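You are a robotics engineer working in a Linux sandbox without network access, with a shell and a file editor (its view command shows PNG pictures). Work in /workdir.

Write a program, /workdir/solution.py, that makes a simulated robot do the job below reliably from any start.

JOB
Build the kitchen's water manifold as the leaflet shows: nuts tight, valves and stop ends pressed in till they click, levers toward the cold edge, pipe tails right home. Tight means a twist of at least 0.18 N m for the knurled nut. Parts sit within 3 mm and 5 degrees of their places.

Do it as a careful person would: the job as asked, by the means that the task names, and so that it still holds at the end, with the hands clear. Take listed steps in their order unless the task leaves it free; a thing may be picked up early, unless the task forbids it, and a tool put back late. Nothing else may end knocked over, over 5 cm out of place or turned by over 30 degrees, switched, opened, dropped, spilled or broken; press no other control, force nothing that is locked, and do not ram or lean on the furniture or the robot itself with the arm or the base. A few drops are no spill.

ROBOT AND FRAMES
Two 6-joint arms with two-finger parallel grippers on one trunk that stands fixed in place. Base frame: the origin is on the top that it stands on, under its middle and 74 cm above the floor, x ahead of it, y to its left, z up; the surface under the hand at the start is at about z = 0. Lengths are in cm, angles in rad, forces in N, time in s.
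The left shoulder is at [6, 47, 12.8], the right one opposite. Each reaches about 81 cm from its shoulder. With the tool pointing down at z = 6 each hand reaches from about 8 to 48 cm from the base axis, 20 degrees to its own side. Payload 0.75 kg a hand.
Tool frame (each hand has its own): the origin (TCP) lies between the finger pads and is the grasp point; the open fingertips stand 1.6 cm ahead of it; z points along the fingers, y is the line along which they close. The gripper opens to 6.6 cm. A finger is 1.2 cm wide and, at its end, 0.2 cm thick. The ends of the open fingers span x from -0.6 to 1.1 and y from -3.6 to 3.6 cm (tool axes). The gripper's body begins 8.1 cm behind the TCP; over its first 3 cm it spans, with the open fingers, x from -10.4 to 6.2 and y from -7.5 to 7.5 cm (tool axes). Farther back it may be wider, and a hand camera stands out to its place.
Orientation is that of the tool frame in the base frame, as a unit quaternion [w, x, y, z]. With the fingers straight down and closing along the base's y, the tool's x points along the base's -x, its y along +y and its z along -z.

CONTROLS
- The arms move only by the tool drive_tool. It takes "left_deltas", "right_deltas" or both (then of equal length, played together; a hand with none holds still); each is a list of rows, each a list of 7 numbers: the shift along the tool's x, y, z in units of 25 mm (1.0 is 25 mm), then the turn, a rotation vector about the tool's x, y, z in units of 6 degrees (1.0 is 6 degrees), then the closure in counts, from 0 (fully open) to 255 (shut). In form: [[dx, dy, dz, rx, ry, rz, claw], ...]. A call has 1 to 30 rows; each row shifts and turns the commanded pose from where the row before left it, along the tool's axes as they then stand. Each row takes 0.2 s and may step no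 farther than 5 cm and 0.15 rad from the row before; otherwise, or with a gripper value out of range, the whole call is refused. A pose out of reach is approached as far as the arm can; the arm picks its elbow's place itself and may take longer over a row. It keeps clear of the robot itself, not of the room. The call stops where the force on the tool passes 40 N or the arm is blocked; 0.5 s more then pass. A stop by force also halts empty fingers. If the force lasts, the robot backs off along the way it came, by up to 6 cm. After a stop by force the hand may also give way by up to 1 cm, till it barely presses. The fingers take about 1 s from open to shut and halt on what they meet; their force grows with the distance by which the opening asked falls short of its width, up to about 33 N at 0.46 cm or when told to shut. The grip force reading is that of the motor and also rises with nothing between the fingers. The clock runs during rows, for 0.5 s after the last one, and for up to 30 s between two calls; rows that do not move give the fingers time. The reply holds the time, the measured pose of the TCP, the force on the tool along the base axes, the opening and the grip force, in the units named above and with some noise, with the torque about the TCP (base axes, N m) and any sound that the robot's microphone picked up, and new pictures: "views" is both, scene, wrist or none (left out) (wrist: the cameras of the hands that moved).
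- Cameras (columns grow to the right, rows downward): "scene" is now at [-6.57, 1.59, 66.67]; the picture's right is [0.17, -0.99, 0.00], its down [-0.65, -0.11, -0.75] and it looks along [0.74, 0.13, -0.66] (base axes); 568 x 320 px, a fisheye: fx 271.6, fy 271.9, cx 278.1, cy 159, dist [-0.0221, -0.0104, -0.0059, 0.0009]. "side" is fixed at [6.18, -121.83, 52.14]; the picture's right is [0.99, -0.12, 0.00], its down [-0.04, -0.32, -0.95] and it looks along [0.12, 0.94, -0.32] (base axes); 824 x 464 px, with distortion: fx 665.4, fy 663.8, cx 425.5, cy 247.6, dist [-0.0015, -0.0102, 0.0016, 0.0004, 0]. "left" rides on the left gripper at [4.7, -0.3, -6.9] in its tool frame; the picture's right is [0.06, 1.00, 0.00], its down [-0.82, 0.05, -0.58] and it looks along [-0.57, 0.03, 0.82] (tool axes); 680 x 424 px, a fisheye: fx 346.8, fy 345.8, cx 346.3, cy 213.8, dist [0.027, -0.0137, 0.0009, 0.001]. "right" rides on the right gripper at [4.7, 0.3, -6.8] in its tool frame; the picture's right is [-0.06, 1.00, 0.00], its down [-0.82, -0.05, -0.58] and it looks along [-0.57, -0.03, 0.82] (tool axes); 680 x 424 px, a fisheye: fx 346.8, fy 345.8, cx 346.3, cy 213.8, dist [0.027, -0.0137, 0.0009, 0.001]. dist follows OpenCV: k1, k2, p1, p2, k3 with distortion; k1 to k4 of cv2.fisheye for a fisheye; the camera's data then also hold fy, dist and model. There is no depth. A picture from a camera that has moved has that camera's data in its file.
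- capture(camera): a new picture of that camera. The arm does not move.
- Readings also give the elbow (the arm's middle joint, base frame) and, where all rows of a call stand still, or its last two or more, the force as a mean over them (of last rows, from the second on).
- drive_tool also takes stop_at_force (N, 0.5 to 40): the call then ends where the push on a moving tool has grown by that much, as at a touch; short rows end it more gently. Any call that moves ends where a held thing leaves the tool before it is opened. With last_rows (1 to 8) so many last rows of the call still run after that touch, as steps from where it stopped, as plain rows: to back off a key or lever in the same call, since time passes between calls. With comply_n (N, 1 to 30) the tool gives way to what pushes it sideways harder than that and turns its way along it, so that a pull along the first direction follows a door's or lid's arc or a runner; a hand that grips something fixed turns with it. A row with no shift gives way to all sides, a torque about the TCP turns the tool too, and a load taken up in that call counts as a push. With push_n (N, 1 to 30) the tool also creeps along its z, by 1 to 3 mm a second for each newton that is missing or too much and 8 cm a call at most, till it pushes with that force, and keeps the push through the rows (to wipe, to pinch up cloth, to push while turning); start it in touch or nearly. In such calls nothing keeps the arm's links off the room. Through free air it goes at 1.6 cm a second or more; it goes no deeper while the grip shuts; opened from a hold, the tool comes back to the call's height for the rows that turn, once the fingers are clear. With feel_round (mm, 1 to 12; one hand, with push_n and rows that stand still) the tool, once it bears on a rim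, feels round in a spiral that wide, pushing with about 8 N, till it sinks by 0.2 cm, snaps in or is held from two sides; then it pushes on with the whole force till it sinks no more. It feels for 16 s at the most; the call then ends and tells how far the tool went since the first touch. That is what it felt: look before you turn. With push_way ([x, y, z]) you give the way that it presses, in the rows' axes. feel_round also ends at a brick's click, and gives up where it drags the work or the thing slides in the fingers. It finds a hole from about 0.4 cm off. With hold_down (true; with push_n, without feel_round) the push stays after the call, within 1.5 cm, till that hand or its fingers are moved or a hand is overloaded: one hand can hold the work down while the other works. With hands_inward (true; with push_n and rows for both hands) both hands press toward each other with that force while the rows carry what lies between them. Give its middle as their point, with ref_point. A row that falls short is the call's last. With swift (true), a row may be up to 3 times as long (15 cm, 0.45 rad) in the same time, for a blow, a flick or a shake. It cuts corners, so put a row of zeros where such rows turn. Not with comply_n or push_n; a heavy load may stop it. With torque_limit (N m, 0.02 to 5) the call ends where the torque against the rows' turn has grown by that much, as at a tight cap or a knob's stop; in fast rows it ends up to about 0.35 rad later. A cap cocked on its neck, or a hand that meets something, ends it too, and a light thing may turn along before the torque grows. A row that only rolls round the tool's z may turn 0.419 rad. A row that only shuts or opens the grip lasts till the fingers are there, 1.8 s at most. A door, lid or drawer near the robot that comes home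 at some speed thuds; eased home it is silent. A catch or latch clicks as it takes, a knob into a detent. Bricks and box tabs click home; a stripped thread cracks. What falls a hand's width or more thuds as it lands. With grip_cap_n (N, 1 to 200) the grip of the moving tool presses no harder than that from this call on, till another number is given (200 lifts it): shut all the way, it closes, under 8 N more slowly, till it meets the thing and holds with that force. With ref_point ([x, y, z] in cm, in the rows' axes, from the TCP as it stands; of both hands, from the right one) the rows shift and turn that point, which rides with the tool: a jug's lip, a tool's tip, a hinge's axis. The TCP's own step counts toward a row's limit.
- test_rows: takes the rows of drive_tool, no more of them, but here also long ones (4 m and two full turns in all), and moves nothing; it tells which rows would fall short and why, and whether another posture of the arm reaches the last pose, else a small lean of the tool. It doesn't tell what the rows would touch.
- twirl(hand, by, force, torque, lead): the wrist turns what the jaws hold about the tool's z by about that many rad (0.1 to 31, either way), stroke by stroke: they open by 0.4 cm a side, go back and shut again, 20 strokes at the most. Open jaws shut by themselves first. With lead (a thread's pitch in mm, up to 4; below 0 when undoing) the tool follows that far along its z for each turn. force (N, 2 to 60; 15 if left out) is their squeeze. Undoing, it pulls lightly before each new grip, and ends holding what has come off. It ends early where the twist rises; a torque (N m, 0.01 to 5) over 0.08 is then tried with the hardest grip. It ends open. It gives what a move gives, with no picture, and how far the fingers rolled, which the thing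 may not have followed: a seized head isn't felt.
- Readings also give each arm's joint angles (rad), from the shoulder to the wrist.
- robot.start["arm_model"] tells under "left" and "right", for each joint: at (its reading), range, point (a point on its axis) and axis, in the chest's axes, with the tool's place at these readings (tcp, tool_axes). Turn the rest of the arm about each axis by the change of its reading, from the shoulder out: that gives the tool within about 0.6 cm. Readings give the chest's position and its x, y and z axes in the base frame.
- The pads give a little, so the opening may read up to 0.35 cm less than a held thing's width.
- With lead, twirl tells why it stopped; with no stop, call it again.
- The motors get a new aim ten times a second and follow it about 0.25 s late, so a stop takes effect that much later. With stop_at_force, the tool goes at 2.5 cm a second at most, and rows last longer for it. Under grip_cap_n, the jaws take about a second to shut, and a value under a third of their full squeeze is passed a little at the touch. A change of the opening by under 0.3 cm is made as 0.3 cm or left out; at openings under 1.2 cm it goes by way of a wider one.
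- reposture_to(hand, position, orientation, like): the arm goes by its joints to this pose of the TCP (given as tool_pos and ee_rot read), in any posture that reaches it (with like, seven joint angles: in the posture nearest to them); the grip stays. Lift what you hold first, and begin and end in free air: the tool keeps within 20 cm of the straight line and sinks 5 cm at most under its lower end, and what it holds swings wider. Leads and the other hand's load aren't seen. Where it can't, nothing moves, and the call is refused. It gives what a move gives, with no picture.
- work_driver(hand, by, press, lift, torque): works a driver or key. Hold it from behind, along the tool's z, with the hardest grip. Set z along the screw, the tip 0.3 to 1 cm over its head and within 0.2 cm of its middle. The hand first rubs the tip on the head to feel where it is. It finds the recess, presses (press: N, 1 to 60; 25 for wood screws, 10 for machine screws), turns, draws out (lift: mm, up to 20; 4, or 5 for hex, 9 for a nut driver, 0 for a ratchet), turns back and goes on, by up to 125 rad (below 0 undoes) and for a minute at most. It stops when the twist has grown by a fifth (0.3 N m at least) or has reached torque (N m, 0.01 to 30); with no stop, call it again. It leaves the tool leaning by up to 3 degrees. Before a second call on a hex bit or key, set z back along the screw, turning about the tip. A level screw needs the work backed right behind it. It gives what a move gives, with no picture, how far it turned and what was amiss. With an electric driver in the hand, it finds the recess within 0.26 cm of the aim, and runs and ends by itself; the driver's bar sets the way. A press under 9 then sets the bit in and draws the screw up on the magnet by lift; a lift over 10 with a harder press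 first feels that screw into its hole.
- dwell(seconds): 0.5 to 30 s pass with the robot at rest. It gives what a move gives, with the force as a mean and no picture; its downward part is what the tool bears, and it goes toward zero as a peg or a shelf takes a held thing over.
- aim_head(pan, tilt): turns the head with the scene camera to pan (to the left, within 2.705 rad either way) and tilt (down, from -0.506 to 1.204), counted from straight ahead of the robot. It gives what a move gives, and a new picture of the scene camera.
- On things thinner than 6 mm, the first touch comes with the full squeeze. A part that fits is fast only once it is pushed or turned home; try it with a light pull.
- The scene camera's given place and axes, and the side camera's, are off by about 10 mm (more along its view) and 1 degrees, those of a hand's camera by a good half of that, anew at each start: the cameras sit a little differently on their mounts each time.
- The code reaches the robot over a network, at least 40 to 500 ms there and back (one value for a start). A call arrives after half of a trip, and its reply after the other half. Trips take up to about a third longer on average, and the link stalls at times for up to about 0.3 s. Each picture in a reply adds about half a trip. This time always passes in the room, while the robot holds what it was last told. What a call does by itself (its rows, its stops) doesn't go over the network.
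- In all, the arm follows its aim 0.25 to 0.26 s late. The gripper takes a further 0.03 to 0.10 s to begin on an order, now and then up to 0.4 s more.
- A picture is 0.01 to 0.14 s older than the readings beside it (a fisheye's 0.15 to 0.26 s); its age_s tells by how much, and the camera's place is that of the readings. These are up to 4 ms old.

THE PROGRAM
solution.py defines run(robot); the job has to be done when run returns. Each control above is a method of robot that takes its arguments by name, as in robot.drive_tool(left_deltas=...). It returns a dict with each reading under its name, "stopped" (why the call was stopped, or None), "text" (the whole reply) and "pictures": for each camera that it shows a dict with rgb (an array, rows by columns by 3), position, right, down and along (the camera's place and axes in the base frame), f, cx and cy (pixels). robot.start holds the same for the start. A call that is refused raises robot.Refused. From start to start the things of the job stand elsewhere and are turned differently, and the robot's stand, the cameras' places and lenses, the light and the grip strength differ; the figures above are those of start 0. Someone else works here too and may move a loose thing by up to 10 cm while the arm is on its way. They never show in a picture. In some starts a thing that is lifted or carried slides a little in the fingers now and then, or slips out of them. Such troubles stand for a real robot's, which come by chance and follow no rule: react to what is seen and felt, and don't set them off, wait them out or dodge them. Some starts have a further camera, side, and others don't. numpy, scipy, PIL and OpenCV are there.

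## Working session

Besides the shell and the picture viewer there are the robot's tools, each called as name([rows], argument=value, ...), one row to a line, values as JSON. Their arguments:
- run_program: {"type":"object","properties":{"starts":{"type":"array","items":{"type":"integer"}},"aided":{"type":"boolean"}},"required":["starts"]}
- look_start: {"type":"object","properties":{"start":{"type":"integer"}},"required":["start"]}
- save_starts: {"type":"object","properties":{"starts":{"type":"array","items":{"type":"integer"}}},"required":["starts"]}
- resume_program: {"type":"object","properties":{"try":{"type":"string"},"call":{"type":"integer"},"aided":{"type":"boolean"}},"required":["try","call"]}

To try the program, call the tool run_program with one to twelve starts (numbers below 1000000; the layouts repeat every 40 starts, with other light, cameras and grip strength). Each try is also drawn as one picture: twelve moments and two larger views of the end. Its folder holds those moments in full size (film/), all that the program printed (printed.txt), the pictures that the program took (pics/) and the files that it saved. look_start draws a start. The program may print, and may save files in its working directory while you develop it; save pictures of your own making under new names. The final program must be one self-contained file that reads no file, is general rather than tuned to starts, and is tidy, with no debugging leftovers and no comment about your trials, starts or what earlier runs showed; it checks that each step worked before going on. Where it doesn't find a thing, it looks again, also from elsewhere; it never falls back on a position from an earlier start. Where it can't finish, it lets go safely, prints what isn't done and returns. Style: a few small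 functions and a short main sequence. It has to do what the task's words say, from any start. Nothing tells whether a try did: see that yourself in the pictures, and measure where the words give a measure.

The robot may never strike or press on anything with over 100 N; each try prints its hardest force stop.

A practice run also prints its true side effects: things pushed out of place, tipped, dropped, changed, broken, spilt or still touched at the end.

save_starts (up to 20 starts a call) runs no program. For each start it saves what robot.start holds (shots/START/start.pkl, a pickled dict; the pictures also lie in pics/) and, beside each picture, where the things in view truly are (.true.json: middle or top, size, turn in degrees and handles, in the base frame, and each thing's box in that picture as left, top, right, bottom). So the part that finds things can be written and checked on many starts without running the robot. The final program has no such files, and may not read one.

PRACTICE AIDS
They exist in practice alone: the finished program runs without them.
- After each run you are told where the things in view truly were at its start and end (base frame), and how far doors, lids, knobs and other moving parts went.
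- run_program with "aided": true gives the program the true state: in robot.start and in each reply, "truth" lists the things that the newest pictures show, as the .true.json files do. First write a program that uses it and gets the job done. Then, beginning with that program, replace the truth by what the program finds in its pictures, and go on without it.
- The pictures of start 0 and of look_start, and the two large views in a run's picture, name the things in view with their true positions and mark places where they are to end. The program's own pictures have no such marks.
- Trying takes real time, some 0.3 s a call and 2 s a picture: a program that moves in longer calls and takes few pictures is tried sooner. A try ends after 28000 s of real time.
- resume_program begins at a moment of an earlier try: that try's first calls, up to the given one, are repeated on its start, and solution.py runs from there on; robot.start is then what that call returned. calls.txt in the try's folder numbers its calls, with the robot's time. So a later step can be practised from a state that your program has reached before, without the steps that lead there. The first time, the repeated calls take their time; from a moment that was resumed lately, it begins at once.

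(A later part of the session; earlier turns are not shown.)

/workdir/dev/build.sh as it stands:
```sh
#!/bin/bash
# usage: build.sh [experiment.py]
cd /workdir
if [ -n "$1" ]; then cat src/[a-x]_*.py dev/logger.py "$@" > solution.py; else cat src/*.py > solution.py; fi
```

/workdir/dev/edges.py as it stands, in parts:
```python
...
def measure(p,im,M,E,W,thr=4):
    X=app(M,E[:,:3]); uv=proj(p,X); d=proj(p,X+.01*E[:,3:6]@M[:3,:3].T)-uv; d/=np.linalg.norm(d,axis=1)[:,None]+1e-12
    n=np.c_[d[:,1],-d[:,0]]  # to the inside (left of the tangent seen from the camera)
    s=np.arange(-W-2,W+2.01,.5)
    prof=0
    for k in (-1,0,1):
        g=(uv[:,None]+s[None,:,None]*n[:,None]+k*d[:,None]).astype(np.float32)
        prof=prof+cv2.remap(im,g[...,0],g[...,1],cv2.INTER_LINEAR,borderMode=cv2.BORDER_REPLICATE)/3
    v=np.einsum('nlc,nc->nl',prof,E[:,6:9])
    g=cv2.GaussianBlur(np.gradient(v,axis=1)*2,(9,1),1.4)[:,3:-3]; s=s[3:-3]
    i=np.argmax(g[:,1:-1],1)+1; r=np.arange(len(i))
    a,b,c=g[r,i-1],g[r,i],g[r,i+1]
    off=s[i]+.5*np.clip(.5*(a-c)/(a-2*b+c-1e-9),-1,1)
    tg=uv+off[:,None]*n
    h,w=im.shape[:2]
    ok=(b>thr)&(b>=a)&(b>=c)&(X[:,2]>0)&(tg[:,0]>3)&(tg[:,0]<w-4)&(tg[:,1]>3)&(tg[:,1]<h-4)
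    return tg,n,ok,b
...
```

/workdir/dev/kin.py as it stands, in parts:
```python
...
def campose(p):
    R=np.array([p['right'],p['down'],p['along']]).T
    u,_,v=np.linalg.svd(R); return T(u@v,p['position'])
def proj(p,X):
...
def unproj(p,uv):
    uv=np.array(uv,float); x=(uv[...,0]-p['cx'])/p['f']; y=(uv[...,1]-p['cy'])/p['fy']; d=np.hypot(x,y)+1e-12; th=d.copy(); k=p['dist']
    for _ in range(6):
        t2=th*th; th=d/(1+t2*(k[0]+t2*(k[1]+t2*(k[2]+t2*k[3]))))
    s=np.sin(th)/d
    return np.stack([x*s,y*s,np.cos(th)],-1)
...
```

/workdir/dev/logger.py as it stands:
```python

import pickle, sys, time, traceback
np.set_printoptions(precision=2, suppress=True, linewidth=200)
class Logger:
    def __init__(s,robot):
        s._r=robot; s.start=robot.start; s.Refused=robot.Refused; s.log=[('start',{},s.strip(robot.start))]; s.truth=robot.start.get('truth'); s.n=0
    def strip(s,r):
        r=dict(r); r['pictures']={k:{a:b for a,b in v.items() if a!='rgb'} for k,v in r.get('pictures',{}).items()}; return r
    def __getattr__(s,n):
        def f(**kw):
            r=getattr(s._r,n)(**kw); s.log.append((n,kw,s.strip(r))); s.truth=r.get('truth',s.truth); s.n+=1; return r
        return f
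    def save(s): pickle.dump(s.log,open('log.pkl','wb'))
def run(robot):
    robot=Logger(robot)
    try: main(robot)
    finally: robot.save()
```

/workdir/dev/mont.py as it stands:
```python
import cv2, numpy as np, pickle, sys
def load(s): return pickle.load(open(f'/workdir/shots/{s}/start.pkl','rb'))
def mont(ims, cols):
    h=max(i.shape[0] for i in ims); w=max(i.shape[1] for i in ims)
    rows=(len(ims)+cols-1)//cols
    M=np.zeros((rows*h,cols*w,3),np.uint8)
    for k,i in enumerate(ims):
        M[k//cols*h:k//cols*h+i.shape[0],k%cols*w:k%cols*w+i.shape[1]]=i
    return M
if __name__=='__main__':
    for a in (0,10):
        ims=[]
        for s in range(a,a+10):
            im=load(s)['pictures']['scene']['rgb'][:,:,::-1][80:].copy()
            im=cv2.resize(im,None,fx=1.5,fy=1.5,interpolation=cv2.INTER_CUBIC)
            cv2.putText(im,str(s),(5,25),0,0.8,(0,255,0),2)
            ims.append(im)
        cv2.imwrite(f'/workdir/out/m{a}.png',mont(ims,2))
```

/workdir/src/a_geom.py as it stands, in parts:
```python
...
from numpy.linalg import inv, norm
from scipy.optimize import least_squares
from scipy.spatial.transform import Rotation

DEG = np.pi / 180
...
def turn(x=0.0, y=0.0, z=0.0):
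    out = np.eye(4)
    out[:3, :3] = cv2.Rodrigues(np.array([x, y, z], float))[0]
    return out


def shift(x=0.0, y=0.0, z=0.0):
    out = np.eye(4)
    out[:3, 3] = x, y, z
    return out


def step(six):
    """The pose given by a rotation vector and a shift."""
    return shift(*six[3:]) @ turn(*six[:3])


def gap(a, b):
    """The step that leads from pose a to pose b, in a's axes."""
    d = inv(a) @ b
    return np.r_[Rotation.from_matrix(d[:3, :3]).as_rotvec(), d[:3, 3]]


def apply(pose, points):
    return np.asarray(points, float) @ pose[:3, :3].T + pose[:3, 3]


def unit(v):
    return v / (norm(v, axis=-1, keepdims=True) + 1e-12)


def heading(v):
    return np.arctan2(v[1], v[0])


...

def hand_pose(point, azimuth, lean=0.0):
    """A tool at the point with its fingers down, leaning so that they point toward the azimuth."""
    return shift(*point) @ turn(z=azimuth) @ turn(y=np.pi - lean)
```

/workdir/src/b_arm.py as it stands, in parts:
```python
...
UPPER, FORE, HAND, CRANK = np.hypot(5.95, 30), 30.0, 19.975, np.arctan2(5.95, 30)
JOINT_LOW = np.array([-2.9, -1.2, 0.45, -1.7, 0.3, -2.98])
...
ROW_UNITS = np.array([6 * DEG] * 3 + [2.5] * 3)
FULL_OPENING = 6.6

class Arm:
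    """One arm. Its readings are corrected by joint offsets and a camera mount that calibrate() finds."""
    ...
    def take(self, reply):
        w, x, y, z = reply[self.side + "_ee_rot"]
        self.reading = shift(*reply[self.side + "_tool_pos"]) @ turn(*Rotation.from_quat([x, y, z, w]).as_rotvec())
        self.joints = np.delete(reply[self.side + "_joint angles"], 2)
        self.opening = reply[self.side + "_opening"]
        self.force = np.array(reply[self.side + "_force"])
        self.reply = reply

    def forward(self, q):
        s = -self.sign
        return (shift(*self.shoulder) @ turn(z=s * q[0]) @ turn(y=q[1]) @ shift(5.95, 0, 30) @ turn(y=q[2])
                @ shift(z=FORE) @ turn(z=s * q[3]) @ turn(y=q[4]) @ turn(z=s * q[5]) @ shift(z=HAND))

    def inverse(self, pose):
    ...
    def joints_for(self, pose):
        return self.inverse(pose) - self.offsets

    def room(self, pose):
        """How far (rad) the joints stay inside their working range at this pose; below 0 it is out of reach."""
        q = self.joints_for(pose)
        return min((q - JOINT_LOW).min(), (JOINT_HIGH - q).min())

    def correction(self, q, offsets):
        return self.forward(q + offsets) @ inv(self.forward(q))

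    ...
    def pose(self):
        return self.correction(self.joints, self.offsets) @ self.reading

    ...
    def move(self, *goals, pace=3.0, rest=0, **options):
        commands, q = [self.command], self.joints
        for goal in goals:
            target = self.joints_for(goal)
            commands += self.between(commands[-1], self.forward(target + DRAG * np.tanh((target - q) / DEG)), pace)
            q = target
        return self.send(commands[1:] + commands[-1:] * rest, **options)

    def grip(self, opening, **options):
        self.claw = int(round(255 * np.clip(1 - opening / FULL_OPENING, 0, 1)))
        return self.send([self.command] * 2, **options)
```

```bash
cd /workdir
sed -i 's/^from scipy.spatial.transform import Rotation/from scipy.spatial import ConvexHull\nfrom scipy.spatial.transform import Rotation/' src/a_geom.py
cat > src/b_shapes.py <<'E'
# ---------------------------------------------------------------- shapes

COLOURS = {"red": (200, 45, 45), "blue": (45, 85, 170), "copper": (165, 75, 35), "brass": (190, 140, 30),
           "white": (200, 200, 200), "black": (45, 45, 45), "wood": (200, 165, 115)}


class Solid:
    """A convex piece of a thing. Its outline is sought in the pictures unless it is not sharp."""

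    def __init__(self, corners, colour=None, sharp=True):
        self.corners, self.colour, self.sharp = np.array(corners, float), colour, sharp and colour is not None
        self.faces = np.unique(ConvexHull(self.corners).equations.round(5), axis=0)
        self.middle = self.corners.mean(0)
        self.radius = norm(self.corners - self.middle, axis=1).max()

    def distance(self, points):
        return (points @ self.faces[:, :3].T + self.faces[:, 3]).max(-1)

    def entry(self, eye, rays):
        """How far each ray runs before it meets the solid."""
        near = np.flatnonzero(norm(np.cross(rays, self.middle - eye), axis=1) < self.radius)
        slope = rays[near] @ self.faces[:, :3].T + 1e-12
        run = -(self.faces[:, :3] @ eye + self.faces[:, 3]) / slope
        enter, leave = np.where(slope < 0, run, 0).max(1), np.where(slope > 0, run, np.inf).min(1)
        out = np.full(len(rays), np.inf)
        out[near] = np.where(enter < leave, enter, np.inf)
        return out

    def outline(self, eye, spacing):
        """Points on the outline as seen from the eye, and the outward normals there."""
        look = unit(self.middle - eye)
        offsets = self.corners - eye
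        if (offsets @ look).min() < 0.1:
            return np.zeros((0, 3)), np.zeros((0, 3))
        flat = offsets @ np.linalg.svd(look[None])[2][1:].T / (offsets @ look)[:, None]
        ring = cv2.convexHull(flat.astype(np.float32), returnPoints=False).ravel()
        first, second = self.corners[ring], self.corners[np.roll(ring, -1)]
        across = np.cross(unit(first - eye), unit(second - eye))
        run = np.r_[0, np.cumsum(norm(across, axis=1))]
        side, share = np.divmod(np.interp(np.arange(spacing / 2, run[-1], spacing), run, np.arange(len(run))), 1)
        side = side.astype(int)
        normals = unit(across * -np.sign(across @ look)[:, None])
        return first[side] + share[:, None] * (second - first)[side], normals[side]


def block(xs, ys, zs, colour=None, sharp=True):
    return Solid([(x, y, z) for x in xs for y in ys for z in zs], colour, sharp)


def rod(radius, zs, colour=None, sharp=True, at=np.eye(4), sides=24):
    angles = np.arange(sides) * 2 * np.pi / sides
    return Solid(apply(at, [(radius * np.cos(a), radius * np.sin(a), z) for a in angles for z in zs]), colour, sharp)


class Thing:
    def __init__(self, name, solids, pose):
        self.name, self.solids, self.pose = name, solids, pose

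    def at(self, pose):
        return Thing(self.name, self.solids, pose)

    def distance(self, points, colour=None):
        local = apply(inv(self.pose), points)
        return np.min([s.distance(local) for s in self.solids if colour in (None, s.colour)], axis=0)


E
git mv 2>/dev/null; mv src/b_arm.py src/e_arm.py
cat > src/d_sight.py <<'E'
# ---------------------------------------------------------------- sight

def picture_pose(picture):
    u, _, v = np.linalg.svd(np.array([picture["right"], picture["down"], picture["along"]]).T)
    return shift(*picture["position"]) @ turn(*Rotation.from_matrix(u @ v).as_rotvec())


def contrast(inner, outer):
    """Weights of red, green and blue that tell one colour from another beside it, whatever the shade."""
    a, b = unit(np.array(COLOURS[inner], float)), unit(np.array(COLOURS[outer or "wood"], float))
    if inner == outer:
        return np.zeros(3)
    if "black" in (inner, outer):
        return -b / 2 if inner == "black" else a / 2
    return unit(a - (a @ b) * b)


class View:
    """A hand camera's picture, with the readings that belong to it."""

    def __init__(self, arm):
        self.arm, self.joints, self.reading, self.opening = arm, arm.joints, arm.reading, arm.opening
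        self.picture = arm.reply["pictures"][arm.side]
        self.rgb = self.picture["rgb"].astype(np.float32)
        self.told = picture_pose(self.picture)
        self.place()

    def place(self):
        correction = self.arm.correction(self.joints, self.arm.offsets)
        self.pose, self.tool = correction @ self.told @ self.arm.mount, correction @ self.reading
        self.fingers = Thing("fingers", fingers(self.opening), self.tool)

    def pixels(self, points):
        p, local = self.picture, (points - self.pose[:3, 3]) @ self.pose[:3, :3]
        radius = norm(local[..., :2], axis=-1, keepdims=True) + 1e-9
        angle = np.arctan2(radius, local[..., 2:])
        bent = angle * np.polyval([*p["dist"][::-1], 1], np.minimum(angle, 1.4) ** 2)
        return local[..., :2] * bent / radius * (p["f"], p["fy"]) + (p["cx"], p["cy"])

    def shows(self, pixels):
        size = np.array(self.rgb.shape[1::-1])
        return ((pixels > 4) & (pixels < size - 5)).all(-1) & (norm(pixels - size / 2, axis=-1) < 0.53 * size[0])

    def sample(self, pixels, image=None):
        return cv2.remap(self.rgb if image is None else image, pixels.astype(np.float32), None, cv2.INTER_LINEAR,
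                         borderMode=cv2.BORDER_REPLICATE)

    def cast(self, points, things):
        """For the rays toward these points: the solids that they meet first, and how far away."""
        solids, runs = [None], [np.full(len(points), 1e3)]
        for thing in things:
            eye = apply(inv(thing.pose), self.pose[:3, 3])
            rays = unit(points - self.pose[:3, 3]) @ thing.pose[:3, :3]
            solids += thing.solids
            runs += [solid.entry(eye, rays) for solid in thing.solids]
        return np.array(solids)[np.argmin(runs, 0)], np.min(runs, 0)


class Edges:
    """The visible outline of a thing in one view, and where the picture has it."""

    def __init__(self, view, thing, others):
        self.view = view
        eye, focal = apply(inv(thing.pose), view.pose[:3, 3]), view.picture["f"]
        sharp = [solid for solid in thing.solids if solid.sharp]
        outlines = [solid.outline(eye, 4 / focal) for solid in sharp]
        owners = np.repeat(sharp, [len(points) for points, _ in outlines])
        points, normals = (np.vstack(column) for column in zip(*outlines))
        depth = norm(points - eye, axis=1)
        aside = normals * depth[:, None] / focal
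        scene = [thing, *others] + [view.fingers] * (thing.name != "fingers")
        inner, _ = view.cast(apply(thing.pose, points - 1.5 * aside), scene)
        outer, run = view.cast(apply(thing.pose, points + 2 * aside), scene)
        weights = np.array([contrast(a.colour, b and b.colour) for a, b in zip(owners, outer)]).reshape(-1, 3)
        keep = (inner == owners) & (run > depth - 0.6) & weights.any(1)
        keep &= view.shows(view.pixels(apply(thing.pose, points)))
        self.points, self.aside, self.weights, self.owners = points[keep], aside[keep], weights[keep], owners[keep]
        self.scale = focal / np.median(depth) if len(depth) else 1

    def seek(self, pose, reach):
        """Looks for the strongest edge within reach (cm) of each point."""
        self.targets = self.view.pixels(apply(pose, self.points))
        self.normals = unit(self.view.pixels(apply(pose, self.points + self.aside)) - self.targets)
        self.width = max(2.0, reach * self.scale)
        self.found = np.zeros(len(self.points), bool)
        if not len(self.points):
            return
        steps = np.arange(-self.width - 2, self.width + 2.01, 0.5)
        lines = self.targets[:, None] + steps[:, None] * self.normals[:, None]
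        along = self.normals[:, None, ::-1] * (1, -1)
        profile = np.einsum("nlc,nc->nl", sum(self.view.sample(lines + k * along) for k in (-1, 0, 1)), self.weights)
        slope = cv2.GaussianBlur(np.gradient(profile, axis=1) / -1.5, (9, 1), 1.4)[:, 3:-3]
        peaks = (slope[:, 1:-1] >= slope[:, :-2]) & (slope[:, 1:-1] >= slope[:, 2:])
        best = np.argmax(slope[:, 1:-1] * peaks * (1 - 0.4 * abs(steps[4:-4]) / self.width), 1)
        before, peak, after = (slope[np.arange(len(best)), best + k] for k in range(3))
        offset = steps[4 + best] + np.clip(0.25 * (before - after) / (before - 2 * peak + after - 1e-9), -0.5, 0.5)
        self.targets = self.targets + offset[:, None] * self.normals
        self.found = (peak > 2) & (peak >= before) & (peak >= after)

    def misses(self, pose):
        return ((self.view.pixels(apply(pose, self.points)) - self.targets) * self.normals).sum(1)[self.found]


def fit(thing, views, others=(), give=(0.1, 0.1, 0.1, 1, 1, 1), reach=0.6):
    """A copy of the thing, moved till its outline lies on the pictures' edges; give tells how freely it may
    turn about and shift along its own axes. Its support is the share of the outline that was found."""
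    fitted, give = thing.at(thing.pose), np.array(give, float)
    for share in (1, 0.7, 0.4, 0.2, 0.1, 0.1):
        edges = [Edges(view, fitted, others) for view in views]
        for edge in edges:
            edge.seek(fitted.pose, share * reach)
        slack = np.concatenate([np.full(edge.found.sum(), max(0.6, edge.width / 4)) for edge in edges])
        for _ in range(4):
            misses, *nudged = (np.concatenate([edge.misses(fitted.pose @ step(six)) for edge in edges])
                               for six in np.vstack([np.zeros(6), 1e-4 * np.eye(6)]))
            slopes = (np.array(nudged) - misses).T / 1e-4
            weights = 0.25 / (slack ** 2 + misses ** 2)
            fitted.certainty = slopes.T @ (slopes * weights[:, None])
            pull = slopes.T @ (misses * weights) + gap(thing.pose, fitted.pose) / give ** 2
            fitted.pose = fitted.pose @ step(-np.linalg.solve(fitted.certainty + np.diag(give ** -2), pull))
    fitted.seen = sum(len(edge.points) for edge in edges)
    fitted.support = (abs(misses) < 2 * slack).sum() / (fitted.seen + 5)
    return fitted


E
cat > src/c_parts.py <<'E'
# ---------------------------------------------------------------- the parts, each in its own frame

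def fingers(opening):
    solids = []
    for side in (1, -1):
        tip = [(0.93, -0.03, 1.6), (-0.1, -0.03, 1.6), (0.93, 0.15, 1.5), (-0.1, 0.15, 1.5)]
        waist = [(1.44, 1.6, -1.4), (-1.25, 0.31, -1.4), (1.3, 0.0, -1.4), (-1.0, 1.6, -1.4)]
        root = [(2.5, 4.2, -6.2), (-3.1, 0.85, -6.2), (2.0, 0.6, -6.2), (-2.5, 4.2, -6.2)]
        for corners, sharp in ((tip + waist, True), (waist + root, False)):
            solids.append(Solid([(x, side * (opening / 2 + y), z) for x, y, z in corners], "black", sharp))
    return solids


def plate():
    solids = [block((-13.5, 13.5), (-8.5, 8.5), (0, 0.59), "white", False)]
    for side, colour in ((1, "red"), (-1, "blue")):
        solids += [block((-8.5, 8.5), side * np.array(ys), (0.59, 0.6), colour) for ys in ((2.6, 5.4), (6.7, 8.1))]
        solids.append(rod(0.3, (0.6, 5.4), "white", False, shift(x=side * 10.8), 8))
        solids += [block(end * np.array([9.6, 12.5]), side * np.array([2.1, 5.9]), (0.6, 2.6), "black", False)
                   for end in (1, -1)]
    return solids


E
cat > dev/lib.py <<'E'
import glob, pickle, sys, json
sys.path.insert(0,'/workdir/dev')
for _f in sorted(glob.glob('/workdir/src/[a-x]_*.py')): exec(compile(open(_f).read(),_f,'exec'))
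from mont import mont, load
np.set_printoptions(precision=2, suppress=True, linewidth=200)
class Fake:
    def __init__(s,start): s.start=start
def loadrun(d):
    d=glob.glob(f'/workdir/runs/{d}*')[0] if not d.startswith('/') else d
    log=pickle.load(open(d+'/log.pkl','rb'))
    files={c:sorted(glob.glob(d+f'/pics/*_{c}.png'),key=lambda f:int(f.split('/')[-1].split('_')[0])) for c in ('left','right','scene','side')}
    for n,kw,r in log:
        for c,p in r['pictures'].items(): p['file']=files[c].pop(0)
    return log
def mkview(arm,r):
    p=r['pictures'][arm.side]
    if 'rgb' not in p: p['rgb']=cv2.imread(p['file'])[:,:,::-1]
    arm.take(r); return View(arm)
def overlay(view,things,others=(),zoom=1,crop=None,reach=0.1,gamma=.75):
    im=(255*(view.rgb[:,:,::-1]/255)**gamma).astype(np.uint8); im=cv2.resize(im,None,fx=zoom,fy=zoom,interpolation=cv2.INTER_CUBIC); P=[]
    for t in things:
        e=Edges(view,t,[o for o in list(things)+list(others) if o is not t]); e.seek(t.pose,reach); uv=view.pixels(apply(t.pose,e.points)); P.append(uv)
        m=np.full(len(uv),9.); m[e.found]=e.misses(t.pose)
        for u,k in zip(uv,m): cv2.circle(im,(int((u[0]+.5)*zoom),int((u[1]+.5)*zoom)),1 if zoom>1.5 else 0,(0,255,0) if abs(k)<1.2 else (255,0,255),-1)
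    if crop:
        c=(view.pixels(np.mean([apply(t.pose,np.vstack([s.corners for s in t.solids])).mean(0) for t in things],0))*zoom)
        im=cv2.getRectSubPix(im,crop,(float(c[0]),float(c[1])))
    return im
def save(ims,cols,name='a'): cv2.imwrite(f'/workdir/out/{name}.png',mont(ims,cols))
E
cat > dev/t1.py <<'E'
from lib import *
import time
ims=[]
for s in (0,8,33):
    st=load(s)
    for side in ('left','right'):
        a=Arm(Fake(st),side); v=mkview(a,st); t=time.time()
        best=max((fit(v.fingers.at(v.tool@shift(z=z)),[v],give=(.005,.005,.005,1,1,1),reach=1.2) for z in (-1.5,0,1.5)),key=lambda f:f.support)
        print(s,side,gap(v.tool,best.pose),best.support,best.seen,time.time()-t)
        im=overlay(v,[best]); 
        yy,xx=np.mgrid[0:424:6,0:680:6]; import kin
        rays=kin.unproj(v.picture,np.stack([xx,yy],-1).reshape(-1,2)); h,_=v.cast(apply(v.pose,rays),[best])
        for x,y,k in zip(xx.ravel(),yy.ravel(),h):
            if k is not None: im[y,x]=(0,255,255)
        ims.append(im[80:])
save(ims[:4],2)
E
cd dev; python3 t1.py
```

```text
0 left [-0.   -0.    0.   -0.46  0.33 -0.29] 0.9615384615384616 125 0.14065885543823242
0 right [ 0.002 -0.003 -0.004  0.616 -0.123 -1.464] 0.9612903225806452 150 0.12787532806396484
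8 left [-0.001  0.001  0.003 -0.051 -0.178 -0.597] 0.9347826086956522 133 0.128037691116333
8 right [-0.004 -0.002  0.006  0.371 -0.097 -0.372] 0.8283582089552238 129 0.1275196075439453
33 left [ 0.001 -0.001  0.001  0.17  -0.053  0.271] 0.921875 123 0.12490129470825195
33 right [ 0.002  0.    -0.007  0.617  0.337 -0.478] 0.8561151079136691 134 0.12874102592468262
```

View /workdir/out/a.png

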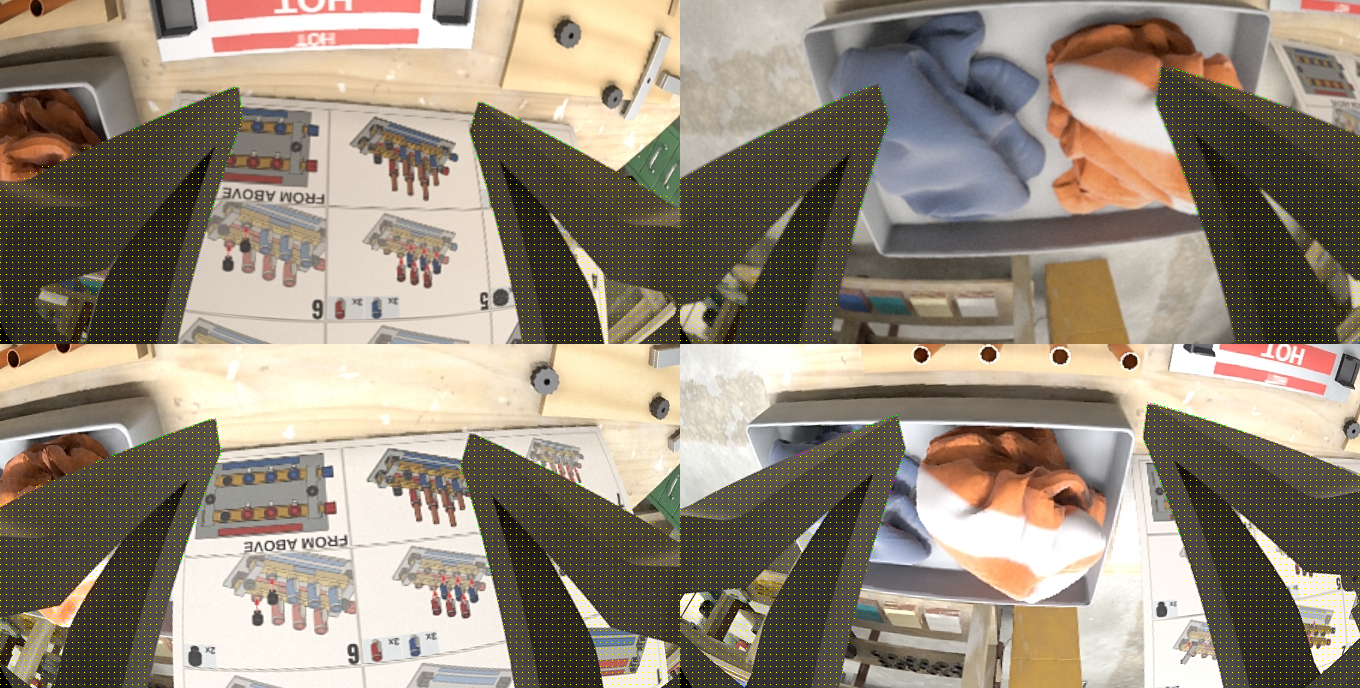

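```bash
cd /workdir; cat >> src/d_sight.py <<'E'
def likeness(view, colour):
    """A picture that is 1 where the view has this colour, and 0 where it has not."""
    red, green, blue = np.log(cv2.GaussianBlur(view.rgb, (0, 0), 0.7) + 15).transpose(2, 0, 1)
    warm, cool = red - green, blue - green
    tests = {"red": [warm - 0.5, 2 * (cool + 0.35)], "blue": [cool - warm - 0.6],
             "copper": [warm - 0.42, -0.25 - cool], "brass": [-0.7 - cool, 0.6 - warm],
             "white": [0.6 * (cool - warm + 0.25), 0.3 - cool + warm, green - 4.2],
             "black": [0.5 * (np.percentile(red, 75) - 0.7 - red), 0.4 - abs(cool - warm)]}[colour]
    return np.clip(0.5 + np.min(tests, 0) / 0.25, 0, 1).astype(np.float32)


def search(thing, marks, views, area, yaws, count):
    """Likely poses of a thing that may be shifted within the area and turned by any of the yaws.
    Each mark is a colour and a height at which the thing is cut and compared with the views."""
    cell = 0.2
    half = int((max(norm(apply(thing.pose, s.corners)[:, :2], axis=1).max() for s in thing.solids) + 1) / cell)
    own = np.stack(np.meshgrid(*[np.arange(-half, half + 1) * cell] * 2), -1)
    floor = np.stack(np.meshgrid(*(np.arange(low - half * cell, high + half * cell, cell) for low, high in area)), -1)
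    scores = 0
    for colour, height in marks:
        inside = (thing.distance(np.insert(own, 2, height, -1), colour) < 0).astype(np.float32)
        rim = cv2.dilate(inside, cv2.getStructuringElement(cv2.MORPH_ELLIPSE, (9, 9))) - inside
        pattern, points = inside / inside.sum() - rim / rim.sum(), np.insert(floor, 2, height, -1)
        total, seen = 0, 0.01
        for view in views:
            pixels = view.pixels(points)
            free = view.shows(pixels) & (view.cast(points.reshape(-1, 3), [view.fingers])[1] > 99).reshape(floor.shape[:2])
            total, seen = total + free * view.sample(pixels, likeness(view, colour)), seen + free
        filled = ((total / seen) ** 2).astype(np.float32)
        turned = (cv2.warpAffine(pattern, cv2.getRotationMatrix2D((half, half), -yaw / DEG, 1), pattern.shape) for yaw in yaws)
        scores = scores + np.array([cv2.matchTemplate(filled, one, cv2.TM_CCORR) for one in turned]) / len(marks)
    best, poses = scores.max(0), []
    while len(poses) < count and best.max() > 0.15:
        row, column = np.unravel_index(best.argmax(), best.shape)
        poses.append(shift(*floor[row + half, column + half]) @ turn(z=yaws[scores[:, row, column].argmax()]) @ thing.pose)
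        cv2.circle(best, (int(column), int(row)), 8, 0, -1)
    return poses


E
cat > src/f_calib.py <<'E'
# ---------------------------------------------------------------- calibration

PLATE_MARKS = [("red", 0.595), ("blue", 0.595)]
MOUNT_SPREAD = np.array([0.5 * DEG] * 3 + [0.5, 0.5, 1.0])
OFFSET_SPREAD = np.array([1.2, 0.4, 0.4, 3, 3, 3]) * DEG


def sight_fingers(view):
    starts = [view.fingers.at(view.tool @ shift(x, 0, z)) for x in (-0.7, 0.7) for z in (-1.6, 0, 1.6)]
    return max((fit(start, [view], give=[0.005] * 3 + [1] * 3, reach=1.0) for start in starts), key=lambda f: f.support)


def sight_plate(view, guess, doubt, yaws):
    area = [(middle - doubt, middle + doubt) for middle in guess.pose[:2, 3]]
    poses = search(guess.at(np.eye(4)), PLATE_MARKS, [view], area, yaws, 3)
    fits = [fit(guess.at(pose), [view], give=[0.1] * 3 + [2] * 3, reach=0.9) for pose in poses]
    return max((f for f in fits if f.support > 0.7 and f.seen > 100), key=lambda f: f.support * f.seen, default=None)


def adjust(arms, plate, sightings):
    """Finds the joint offsets, the camera mounts and the plate's pose that explain the sightings best."""
    def misses(x):
        own = {arm: (x[3 + 12 * k:9 + 12 * k], step(x[9 + 12 * k:15 + 12 * k])) for k, arm in enumerate(arms)}
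        out = [x[3:] / spread[3:]]
        for view, name, seen, root in sightings:
            offsets, mount = own[view.arm]
            where = view.reading if name == "fingers" else (
                inv(view.arm.correction(view.joints, offsets)) @ shift(*x[:2]) @ turn(z=x[2]))
            out.append(root @ gap(view.told @ mount @ seen, where))
        return np.concatenate(out)

    spread = np.concatenate([[1, 1, 0.05]] + [OFFSET_SPREAD, MOUNT_SPREAD] * len(arms))
    start = np.concatenate([plate.pose[:2, 3], [heading(plate.pose[:, 0])]]
                           + [np.r_[arm.offsets, gap(np.eye(4), arm.mount)] for arm in arms])
    x = least_squares(misses, start, x_scale=spread, loss="soft_l1", max_nfev=8).x
    x = least_squares(misses, x, x_scale=spread, loss="cauchy", f_scale=3, max_nfev=8).x
    plate.pose = shift(*x[:2]) @ turn(z=x[2])
    for k, arm in enumerate(arms):
        arm.offsets, arm.mount = x[3 + 12 * k:9 + 12 * k], step(x[9 + 12 * k:15 + 12 * k])
    return misses(x)


def sighting(view, thing):
    floor = np.diag([0.1 * DEG] * 3 + [0.02] * 3) ** 2
    doubt = inv(thing.certainty + 1e-3 * np.eye(6)) + floor
    return view, thing.name, inv(view.pose) @ thing.pose, np.linalg.cholesky(inv(doubt)).T


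E
cat > dev/t2.py <<'E'
from lib import *
import time
for run in ('008_start4','008_start7'):
    log=loadrun(run); st=log[0][2]; arms={s:Arm(Fake(st),s) for s in ('left','right')}
    P=Thing('plate',plate(),shift(28,4)); S=[]; F=[]; t=time.time()
    for s,a in arms.items():
        v=mkview(a,st); F.append(sighting(v,sight_fingers(v)))
    adjust(list(arms.values()),P,F); print('fing',time.time()-t)
    for n,kw,r in log[1:]:
        for s in r['pictures']:
            v=mkview(arms[s],r); t=time.time()
            f=sight_plate(v,P,15,np.arange(0,360,6)*DEG) if not S else sight_plate(v,P,5,heading(P.pose[:,0])+np.arange(-8,9,4)*DEG)
            if f is None: print('none',end=' '); continue
            print('%.2f/%d'%(f.support,f.seen),end=' ')
            if not S: P.pose=f.pose
            S.append(sighting(v,f))
    print(time.time()-t); t=time.time(); m=adjust(list(arms.values()),P,F+S); print(time.time()-t,np.median(abs(m)),np.sort(abs(m))[-5:]); print(P.pose[:2,3],heading(P.pose[:,0])/DEG,st['truth'][0]['centre'],st['truth'][0]['yaw'])
    for a in arms.values(): print(a.offsets/DEG,gap(np.eye(4),a.mount)/[DEG,DEG,DEG,1,1,1])
    pts={'left':[[30,45,3],[45,45,2],[*P.pose[:2,3],6]],'right':[[25,-20,5],[25,-45,2],[*P.pose[:2,3],6]]}
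    ref={s:[(a.joints_for(hand_pose(p,heading(p-a.shoulder))),hand_pose(p,heading(p-a.shoulder))) for p in pts[s]] for s,a in arms.items()}
    rng=np.random.default_rng(0)
    for n in (5,8,12):
        E=[]
        for k in range(6):
            sub=[]
            for a in arms.values():
                o=[x for x in S if x[0].arm is a]; sub+=[o[i] for i in rng.choice(len(o),n,False)]
            adjust(list(arms.values()),P,F+sub)
            E.append([[norm(g[:3])/DEG,norm(g[3:5]),abs(g[5])] for s,a in arms.items() for q,G in ref[s] for g in [gap(G,a.forward(q+a.offsets))]])
        print(n,np.mean(E,0).T.round(2).tolist())
E
cd dev; python3 t2.py
```

```text
fing 0.48986053466796875
none none none none none none none none none none none none none none none none none none none none none none none none none none none none none none none none none none none none none none none none none none none none none none none none 0.35023999214172363
0.02272176742553711 0.024578906290095313 [0.3  0.41 0.6  0.87 0.88]
[ 28.  -41.1] 174.90343464624868 [20.1, -1.0, 2.7] -1.0
[ 0. -0.  0.  0. -0. -0.] [0.02 0.01 0.15 0.09 0.3  0.1 ]
[-0. -0.  0. -0.  0. -0.] [-0.12  0.04 -0.03  0.43  0.44  0.41]Traceback (most recent call last):
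  File "/workdir/dev/t2.py", line 27, in <module>
    o=[x for x in S if x[0].arm is a]; sub+=[o[i] for i in rng.choice(len(o),n,False)]
                                                           ~~~~~~~~~~^^^^^^^^^^^^^^^^
  File "numpy/random/_generator.pyx", line 864, in numpy.random._generator.Generator.choice
ValueError: a must be a positive integer unless no samples are taken
```

```bash
cd /workdir; python3 - <<'E'
s=open('src/f_calib.py').read()
s=s.replace("out = [x[3:] / spread[3:]]","out = [np.r_[x[:3] - start[:3], x[3:]] / spread]").replace("[[1, 1, 0.05]]","[[10, 10, 0.5]]")
open('src/f_calib.py','w').write(s)
E
cd dev; python3 t2.py
```

```text
fing 0.44869375228881836
0.98/277 0.99/385 0.99/420 0.98/282 0.99/403 0.99/330 0.97/278 0.99/419 0.99/380 0.96/251 0.98/247 0.98/328 0.96/233 0.99/415 0.99/409 0.97/265 0.99/396 0.99/414 0.98/291 0.99/471 0.99/358 0.96/276 0.99/371 0.98/322 0.98/337 0.98/355 0.98/345 0.98/344 0.99/344 0.99/381 0.99/405 0.99/394 0.98/391 0.98/335 0.99/357 0.99/383 0.97/284 0.98/286 0.97/290 0.99/412 0.98/412 0.99/331 0.87/273 0.98/321 0.99/402 0.85/193 0.99/378 0.99/397 0.2688107490539551
2.5805797576904297 1.1838723977980325 [ 6.71  6.98  7.3   8.4  15.04]
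[20.07 -1.15] 0.18235529291408306 [20.1, -1.0, 2.7] -1.0
[ 0.27 -0.07 -0.06  1.29 -1.04 -3.3 ] [-0.04 -0.16  0.16 -0.09  0.38 -0.08]
[-0.05  0.01  0.02 -0.74  0.57  0.27] [-0.29  0.04 -0.02  0.41  0.67  0.61]
5 [[1.61, 1.62, 1.65, 1.51, 1.49, 1.53], [0.15, 0.26, 0.33, 0.16, 0.11, 0.21], [0.05, 0.09, 0.11, 0.07, 0.05, 0.1]]
8 [[1.63, 1.64, 1.67, 1.55, 1.53, 1.59], [0.19, 0.32, 0.41, 0.17, 0.11, 0.23], [0.05, 0.09, 0.12, 0.06, 0.04, 0.08]]
12 [[1.65, 1.66, 1.69, 1.58, 1.56, 1.61], [0.18, 0.29, 0.38, 0.17, 0.11, 0.23], [0.07, 0.1, 0.13, 0.08, 0.05, 0.11]]
fing 0.4585537910461426
none 0.99/393 0.99/434 0.94/289 0.99/379 0.99/360 none 0.99/477 0.98/424 0.98/286 0.99/419 0.98/378 none 0.99/339 0.99/375 none 0.99/432 0.99/468 0.99/359 0.98/441 0.99/379 0.98/314 0.99/404 0.99/480 none 0.99/420 0.99/406 0.96/303 0.98/376 0.98/404 none none 0.98/321 0.97/272 0.98/326 0.98/396 none 0.98/400 0.96/332 none 0.98/354 0.98/337 none 0.98/433 0.98/396 0.98/403 0.98/327 0.98/421 0.29354000091552734
2.1049773693084717 2.4637851358640144 [13.77 14.03 14.53 18.62 19.67]
[30.35 13.41] -7.078939576725155 [29.8, 13.3, 2.7] -6.0
[ 0.61  0.03  0.01 -3.   -1.62 -1.82] [ 0.08  0.01 -0.1   0.31 -0.18  0.83]
[ 0.12  0.1   0.06 -2.92  0.77 -1.88] [ 0.06  0.02 -0.06 -0.24 -0.11 -0.32]
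5 [[0.93, 0.92, 0.9, 1.21, 1.25, 0.95], [0.53, 0.9, 0.96, 0.3, 0.13, 5.91], [0.11, 0.24, 0.25, 0.12, 0.04, 1.44]]
8 [[1.06, 1.04, 1.01, 1.1, 1.14, 0.88], [0.52, 0.88, 0.94, 0.27, 0.12, 5.89], [0.09, 0.25, 0.26, 0.14, 0.06, 1.46]]
12 [[1.04, 1.02, 0.99, 1.14, 1.18, 0.91], [0.52, 0.89, 0.94, 0.26, 0.1, 5.91], [0.08, 0.22, 0.23, 0.12, 0.04, 1.45]]
```

```bash
cd /workdir; python3 - <<'E'
s=open('src/a_geom.py').read()
s=s.replace('''def hand_pose(''','''def improve(misses, x, spread, slack):
    """One robust least-squares step for x, which is expected within spread of 0; also the data's certainty."""
    now = misses(x)
    slopes = np.array([misses(x + 1e-4 * nudge) - now for nudge in np.eye(len(x))]).T / 1e-4
    weights = 1 / (4 * (slack ** 2 + now ** 2))
    certainty = slopes.T @ (slopes * weights[:, None])
    return x - np.linalg.solve(certainty + np.diag(spread ** -2.0), slopes.T @ (now * weights) + x / spread ** 2), certainty


def hand_pose(''').replace("from scipy.optimize import least_squares\n","")
open('src/a_geom.py','w').write(s)
s=open('src/d_sight.py').read()
a=s.index("    fitted, give = thing.at"); b=s.index("def likeness")
s=s[:a]+'''    def misses(six):
        return np.concatenate([edge.misses(thing.pose @ step(six)) for edge in edges])

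    fitted, six = thing.at(thing.pose), np.zeros(6)
    for share in (1, 0.7, 0.4, 0.2, 0.1, 0.1):
        edges = [Edges(view, fitted, others) for view in views]
        for edge in edges:
            edge.seek(fitted.pose, share * reach)
        slack = np.concatenate([np.full(edge.found.sum(), max(0.6, edge.width / 4)) for edge in edges])
        for _ in range(4):
            six, fitted.certainty = improve(misses, six, np.array(give), slack)
        fitted.pose = thing.pose @ step(six)
    fitted.seen = sum(len(edge.points) for edge in edges)
    fitted.support = (abs(misses(six)) < 2 * slack).sum() / (fitted.seen + 5)
    return fitted


'''+s[b:]
open('src/d_sight.py','w').write(s)
s=open('src/f_calib.py').read()
a=s.index("def adjust"); b=s.index("def sighting")
s=s[:a]+'''def adjust(arms, plate, sightings):
    """Finds the joint offsets, the camera mounts and the plate's pose that explain the sightings best."""
    def settle(x):
        plate.pose = flat @ shift(*x[:2]) @ turn(z=x[2])
        for arm, own in zip(arms, x[3:].reshape(-1, 12)):
            arm.offsets, arm.mount = own[:6], step(own[6:])

    def misses(x):
        settle(x)
        return np.concatenate([
            root @ gap(view.told @ view.arm.mount @ seen,
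                       view.reading if name == "fingers" else inv(view.arm.correction(view.joints)) @ plate.pose)
            for view, name, seen, root in sightings])

    flat = shift(*plate.pose[:2, 3]) @ turn(z=heading(plate.pose[:, 0]))
    spread = np.concatenate([[10, 10, 0.5]] + [OFFSET_SPREAD, MOUNT_SPREAD] * len(arms))
    x = np.zeros(len(spread))
    for slack in (30, 10, 3, 1, 0.5, 0.5):
        x, _ = improve(lambda x: misses(x) / 3, x, spread, slack) if slack < 3 else improve(lambda x: misses(x) * slack, x, spread, slack ** 2)
    return misses(x)


'''+s[b:]
s=s.replace('''    for slack in (30, 10, 3, 1, 0.5, 0.5):
        x, _ = improve(lambda x: misses(x) / 3, x, spread, slack) if slack < 3 else improve(lambda x: misses(x) * slack, x, spread, slack ** 2)
''','''    for _ in range(8):
        x, _ = improve(lambda x: misses(x) / 6, x, spread, 0.4)
''')
open('src/f_calib.py','w').write(s)
s=open('src/e_arm.py').read()
s=s.replace('''    def correction(self, q, offsets):
        return self.forward(q + offsets) @ inv(self.forward(q))''','''    def correction(self, q):
        return self.forward(q + self.offsets) @ inv(self.forward(q))''').replace("self.correction(self.joints, self.offsets)","self.correction(self.joints)")
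open('src/e_arm.py','w').write(s)
E
sed -i 's/self.arm.correction(self.joints, self.arm.offsets)/self.arm.correction(self.joints)/' src/d_sight.py
sed -i "s/\[25,-45,2\],\[\*P.pose\[:2,3\],6\]/[25,-45,2],[26,5,6]/" dev/t2.py; cd dev; python3 t2.py | cut -c1-260
```

```text
fing 0.41989827156066895
0.98/276 0.99/385 0.99/420 0.98/282 0.99/403 0.99/330 0.97/278 0.99/419 0.99/380 0.96/251 0.98/247 0.98/328 0.96/233 0.99/415 0.99/409 0.97/265 0.99/396 0.99/414 0.98/291 0.99/471 0.99/358 0.96/276 0.99/371 0.98/322 0.98/337 0.98/355 0.98/345 0.98/344 0.99/344
1.811065673828125 0.46564280191490554 [3.25 3.36 3.39 3.79 5.55]
[20.4  -1.14] -1.3746257921998064 [20.1, -1.0, 2.7] -1.0
[-0.21 -0.13 -0.1   1.4  -1.02 -5.46] [-0.06 -0.14  0.1   0.11  0.3   0.02]
[-0.28  0.09  0.07 -0.85  0.4   1.52] [-0.93  0.26  0.15  0.42  0.4   0.43]
5 [[0.38, 0.39, 0.4, 0.37, 0.35, 0.42], [0.07, 0.11, 0.15, 0.07, 0.06, 0.09], [0.02, 0.03, 0.04, 0.02, 0.02, 0.03]]
8 [[0.22, 0.22, 0.23, 0.2, 0.19, 0.22], [0.02, 0.03, 0.04, 0.02, 0.02, 0.04], [0.02, 0.03, 0.04, 0.02, 0.01, 0.03]]
12 [[0.09, 0.1, 0.1, 0.09, 0.09, 0.1], [0.02, 0.02, 0.03, 0.02, 0.02, 0.03], [0.02, 0.03, 0.04, 0.01, 0.01, 0.01]]
fing 0.41717529296875
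none 0.99/393 0.99/433 0.98/298 0.99/379 0.99/360 none 0.99/477 0.98/424 0.98/286 0.99/419 0.98/378 none 0.99/339 0.99/375 none 0.99/431 0.99/468 0.99/359 0.98/439 0.99/379 0.98/314 0.99/404 0.99/479 none 0.99/420 0.99/406 0.96/303 0.98/378 0.98/408 none 0.97/
1.4203732013702393 0.7608528710695848 [3.17 3.33 3.37 4.43 5.5 ]
[29.67 13.15] -6.790088637777219 [29.8, 13.3, 2.7] -6.0
[ 2.    0.31 -0.1  -3.41 -1.44 -0.95] [ 0.19 -0.24 -0.16  0.32 -0.08  0.68]
[ 0.89  0.29  0.03 -3.58  0.98 -1.76] [ 0.05  0.35  0.2  -0.26 -0.01 -0.51]
5 [[0.28, 0.28, 0.28, 0.32, 0.32, 0.33], [0.16, 0.27, 0.29, 0.06, 0.06, 0.08], [0.03, 0.02, 0.03, 0.08, 0.05, 0.14]]
8 [[0.18, 0.18, 0.17, 0.19, 0.19, 0.18], [0.07, 0.12, 0.13, 0.04, 0.03, 0.07], [0.02, 0.02, 0.02, 0.03, 0.02, 0.05]]
12 [[0.14, 0.14, 0.14, 0.1, 0.1, 0.1], [0.04, 0.06, 0.06, 0.03, 0.02, 0.05], [0.02, 0.03, 0.03, 0.03, 0.02, 0.05]]
```

```bash
cd /workdir; python3 - <<'E'
s=open('src/f_calib.py').read()
s=s.replace("give=[0.005] * 3 + [1] * 3","give=[0.02] * 3 + [1] * 3")
s+='''def facing(target, azimuth, lean, distance, roll=0.0):
    """A tool pose whose camera has the target this far away, in the clear part of its picture."""
    pose = hand_pose((0, 0, 0), azimuth, lean) @ turn(x=roll)
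    return shift(*(target - apply(pose, CAMERA + distance * np.array([-0.33, 0, 0.94])))) @ pose


TOUR = [(0, .45, 0), (-.7, .1, .3), (-1.5, -.1, -.3), (-1.6, .4, .2), (-.6, -.4, 0), (0, .1, -.35), (.7, -.3, .3),
        (1.6, .1, -.3), (1.5, -.4, .2), (.7, .5, 0), (.2, .6, .3), (-.4, .6, -.3)]


def calibrate(arms):
    """Each hand looks at its own fingers, and at the plate from many sides. Returns the plate."""
    board, sightings, known = Thing("plate", plate(), shift(*WORKPLACE)), [], False
    for arm in arms:
        arm.park()
    for arm in arms:
        views = []
        for swing, lean, roll in TOUR * 2:
            middle = board.pose[:3, 3]
            goal = arm.within_reach(facing(middle, heading(middle - arm.shoulder) + swing, lean, 27, roll))
            if len(views) == len(TOUR) or arm.room(goal) < 0 or (goal @ shift(z=-HAND))[0, 3] < 14:
                continue
            arm.move(goal, rest=2, views="wrist")
            view = View(arm)
            if len(views) < 2:
                sightings.append(sighting(view, sight_fingers(view)))
                adjust(arms, board, sightings)
                view.place()
            yaws = heading(board.pose[:, 0]) + np.arange(-8, 9, 4) * DEG if known else np.arange(0, 360, 5) * DEG
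            seen = sight_plate(view, board, 7 if known else 20, yaws)
            if seen:
                board.pose, known = seen.pose, True
                views.append(view)
                sightings.append(sighting(view, seen))
                misses = adjust(arms, board, sightings)
                note("cal", arm.side, round(seen.support, 2), seen.seen, np.median(abs(misses)), abs(misses).max())
        arm.park()
    return board


'''
s=s.replace('PLATE_MARKS =','WORKPLACE = np.array([28.0, 4.0, 0.0])\nPLATE_MARKS =')
open('src/f_calib.py','w').write(s)
s=open('src/e_arm.py').read()
s=s.replace("FULL_OPENING = 6.6","FULL_OPENING, CAMERA = 6.6, np.array([4.7, 0, -6.8])")
s=s.replace('''    def correction(self''','''    def within_reach(self, pose):
        """The pose, drawn toward the shoulder if the arm is too short for it."""
        inward = unit((self.shoulder - pose[:3, 3]) * (1, 1, 0))
        while self.inverse(pose)[2] < JOINT_LOW[2] + 0.05 and inward @ (self.shoulder - pose[:3, 3]) > 20:
            pose = shift(*inward) @ pose
        return pose

    def correction(self''')
s=s.replace('''    def grip(self''','''    def park(self):
        self.move(hand_pose((34, 52 * self.sign, 27), 0))

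    def grip(self''')
open('src/e_arm.py','w').write(s)
s=open('dev/logger.py').read()
s+='''NOTES=[]
def note(*a):
    with open('notes.txt','a') as f: print(*[round(float(x),2) if isinstance(x,(float,np.floating)) else x for x in a],file=f)
'''
open('dev/logger.py','w').write(s)
E
echo "def note(*a): print(*a)" >> dev/lib.py
cat > dev/e7.py <<'E'
def main(robot):
    L=Arm(robot,'left'); R=Arm(robot,'right')
    P=calibrate([L,R]); print(P.pose[:3,3],heading(P.pose[:,0])/DEG,robot.n)
    pickle.dump({a.side:(a.offsets,a.mount) for a in (L,R)}|{'plate':P.pose},open('cal.pkl','wb'))
    def go(a,p,az,lean,d,roll=0):
        G=a.within_reach(facing(np.array(p,float),az,lean,d,roll))
        if a.room(G)<0: print('skip',p,az,lean); return
        a.move(G,rest=2,views='wrist')
    for p,az in (([28,32,0],-.5),([32,50,0],0),([44,42,0],0)): go(L,p,az,.1,30)
    for p,az,lean in (([27.5,35,4],0,0),([27.5,48,4],0,.3),([27.5,45,4],-1.5,0),([27.5,33,4],-1.5,.5),([27.5,48,4],1.5,0.3),([39.1,46,2],0,.2),([39.1,46,2],-1.5,.4),([35,32,2],-.5,0),([35,32,2],-.5,.5)): go(L,p,az,lean,19)
    L.park()
    for p,az in (([26,-18,0],.8),([26,-34,0],.3),([26,-50,0],0)): go(R,p,az,.1,30)
    for p,az,lean in (([20,-17,6],1,0),([20,-17,6],1.5,.4),([20,-22,6],0.4,0.),([26,-15,6],2.3,0.1),([20,-28,4],1,.3),([26,-28,6],0,.3),([20,-38,2],0.5,0),([21,-38,2],2,0.1),([22,-38,2],-1,0),([33,-22,6],0,.7)): go(R,p,az,lean,18)
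    R.park()
E
dev/build.sh dev/e7.py
```

```text
(no output)
```

run_program(starts=[0])

```text
start 0: the program ran to its end; ended at 223 s after 57 calls; force stops 0; side effects: none; picture: runs/010_start0/film.png
truly, at the start (base frame, cm): manifold wall plate middle [31.2, 7.5, 2.7], turned -86.0 degrees; hot manifold middle [27.5, 40.2, 3.4], turned -90.0 degrees; cold manifold middle [20.2, 38.4, 3.4], turned 79.0 degrees; pipe tail middle [26.5, -27.9, 4.3], turned -180.0 degrees; pipe tail middle [26.5, -33.3, 4.3], turned -180.0 degrees; pipe tail middle [32.9, -11.7, 4.3], turned -180.0 degrees; pipe tail middle [32.9, -17.1, 4.3], turned -180.0 degrees; pipe tail middle [32.9, -22.5, 4.3], turned -180.0 degrees; pipe tail middle [32.9, -27.9, 4.3], turned -180.0 degrees; bridge clamp middle [39.1, 46.0, 1.1], turned -179.0 degrees; bridge clamp middle [39.5, 54.9, 1.1], turned -96.0 degrees; red stem valve middle [19.5, -11.7, 4.2], turned -90.0 degrees; red stem valve middle [19.5, -17.1, 4.2], turned -90.0 degrees; red stem valve middle [19.5, -22.5, 4.2], turned -90.0 degrees; stop end middle [20.1, -27.9, 2.7], turned -180.0 degrees; blue stem valve middle [19.9, -38.4, 1.1], turned 49.0 degrees
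truly, at the end (base frame, cm): manifold wall plate middle [31.2, 7.5, 2.7], turned -86.0 degrees; hot manifold middle [27.5, 40.2, 3.4], turned -90.0 degrees; cold manifold middle [20.2, 38.4, 3.4], turned 79.0 degrees; pipe tail middle [26.5, -27.9, 4.3], turned -180.0 degrees; pipe tail middle [26.5, -33.3, 4.3], turned -180.0 degrees; pipe tail middle [32.9, -11.7, 4.3], turned -180.0 degrees; pipe tail middle [32.9, -17.1, 4.3], turned -180.0 degrees; pipe tail middle [32.9, -22.5, 4.3], turned -180.0 degrees; pipe tail middle [32.9, -27.9, 4.3], turned -180.0 degrees; bridge clamp middle [39.1, 46.0, 1.1], turned -179.0 degrees; bridge clamp middle [39.5, 54.9, 1.1], turned -96.0 degrees; red stem valve middle [19.5, -11.7, 4.2], turned -90.0 degrees; red stem valve middle [19.5, -17.1, 4.2], turned -90.0 degrees; red stem valve middle [19.5, -22.5, 4.2], turned -90.0 degrees; stop end middle [20.1, -27.9, 2.7], turned -180.0 degrees; blue stem valve middle [19.9, -38.4, 1.1], turned 49.0 degrees
[30.56  7.74  0.  ] -86.21602764305831 28
```

```bash
cd /workdir; cat runs/010_start0/notes.txt
```

```text
cal left 0.98 388 0.51 5.27
cal left 0.99 431 0.25 2.03
cal left 0.99 393 0.33 2.02
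cal left 0.99 432 0.46 3.16
cal left 0.99 460 0.54 2.45
cal left 0.98 394 0.58 2.35
cal left 0.99 427 0.7 2.6
cal left 0.99 390 0.64 2.5
cal left 0.99 431 0.62 2.41
cal left 0.98 289 0.56 4.12
cal left 0.98 287 0.63 4.42
cal left 0.99 369 0.64 4.37
cal right 0.98 373 0.64 14.16
cal right 0.98 379 0.63 4.82
cal right 0.98 423 0.69 4.34
cal right 0.98 290 0.7 4.35
cal right 0.99 403 0.67 4.35
cal right 0.99 448 0.74 5.09
cal right 0.98 245 0.75 4.36
cal right 0.99 430 0.74 4.35
cal right 0.99 347 0.77 4.37
cal right 0.97 346 0.82 4.36
cal right 0.98 330 0.87 5.88
cal right 0.98 373 0.89 5.45
```

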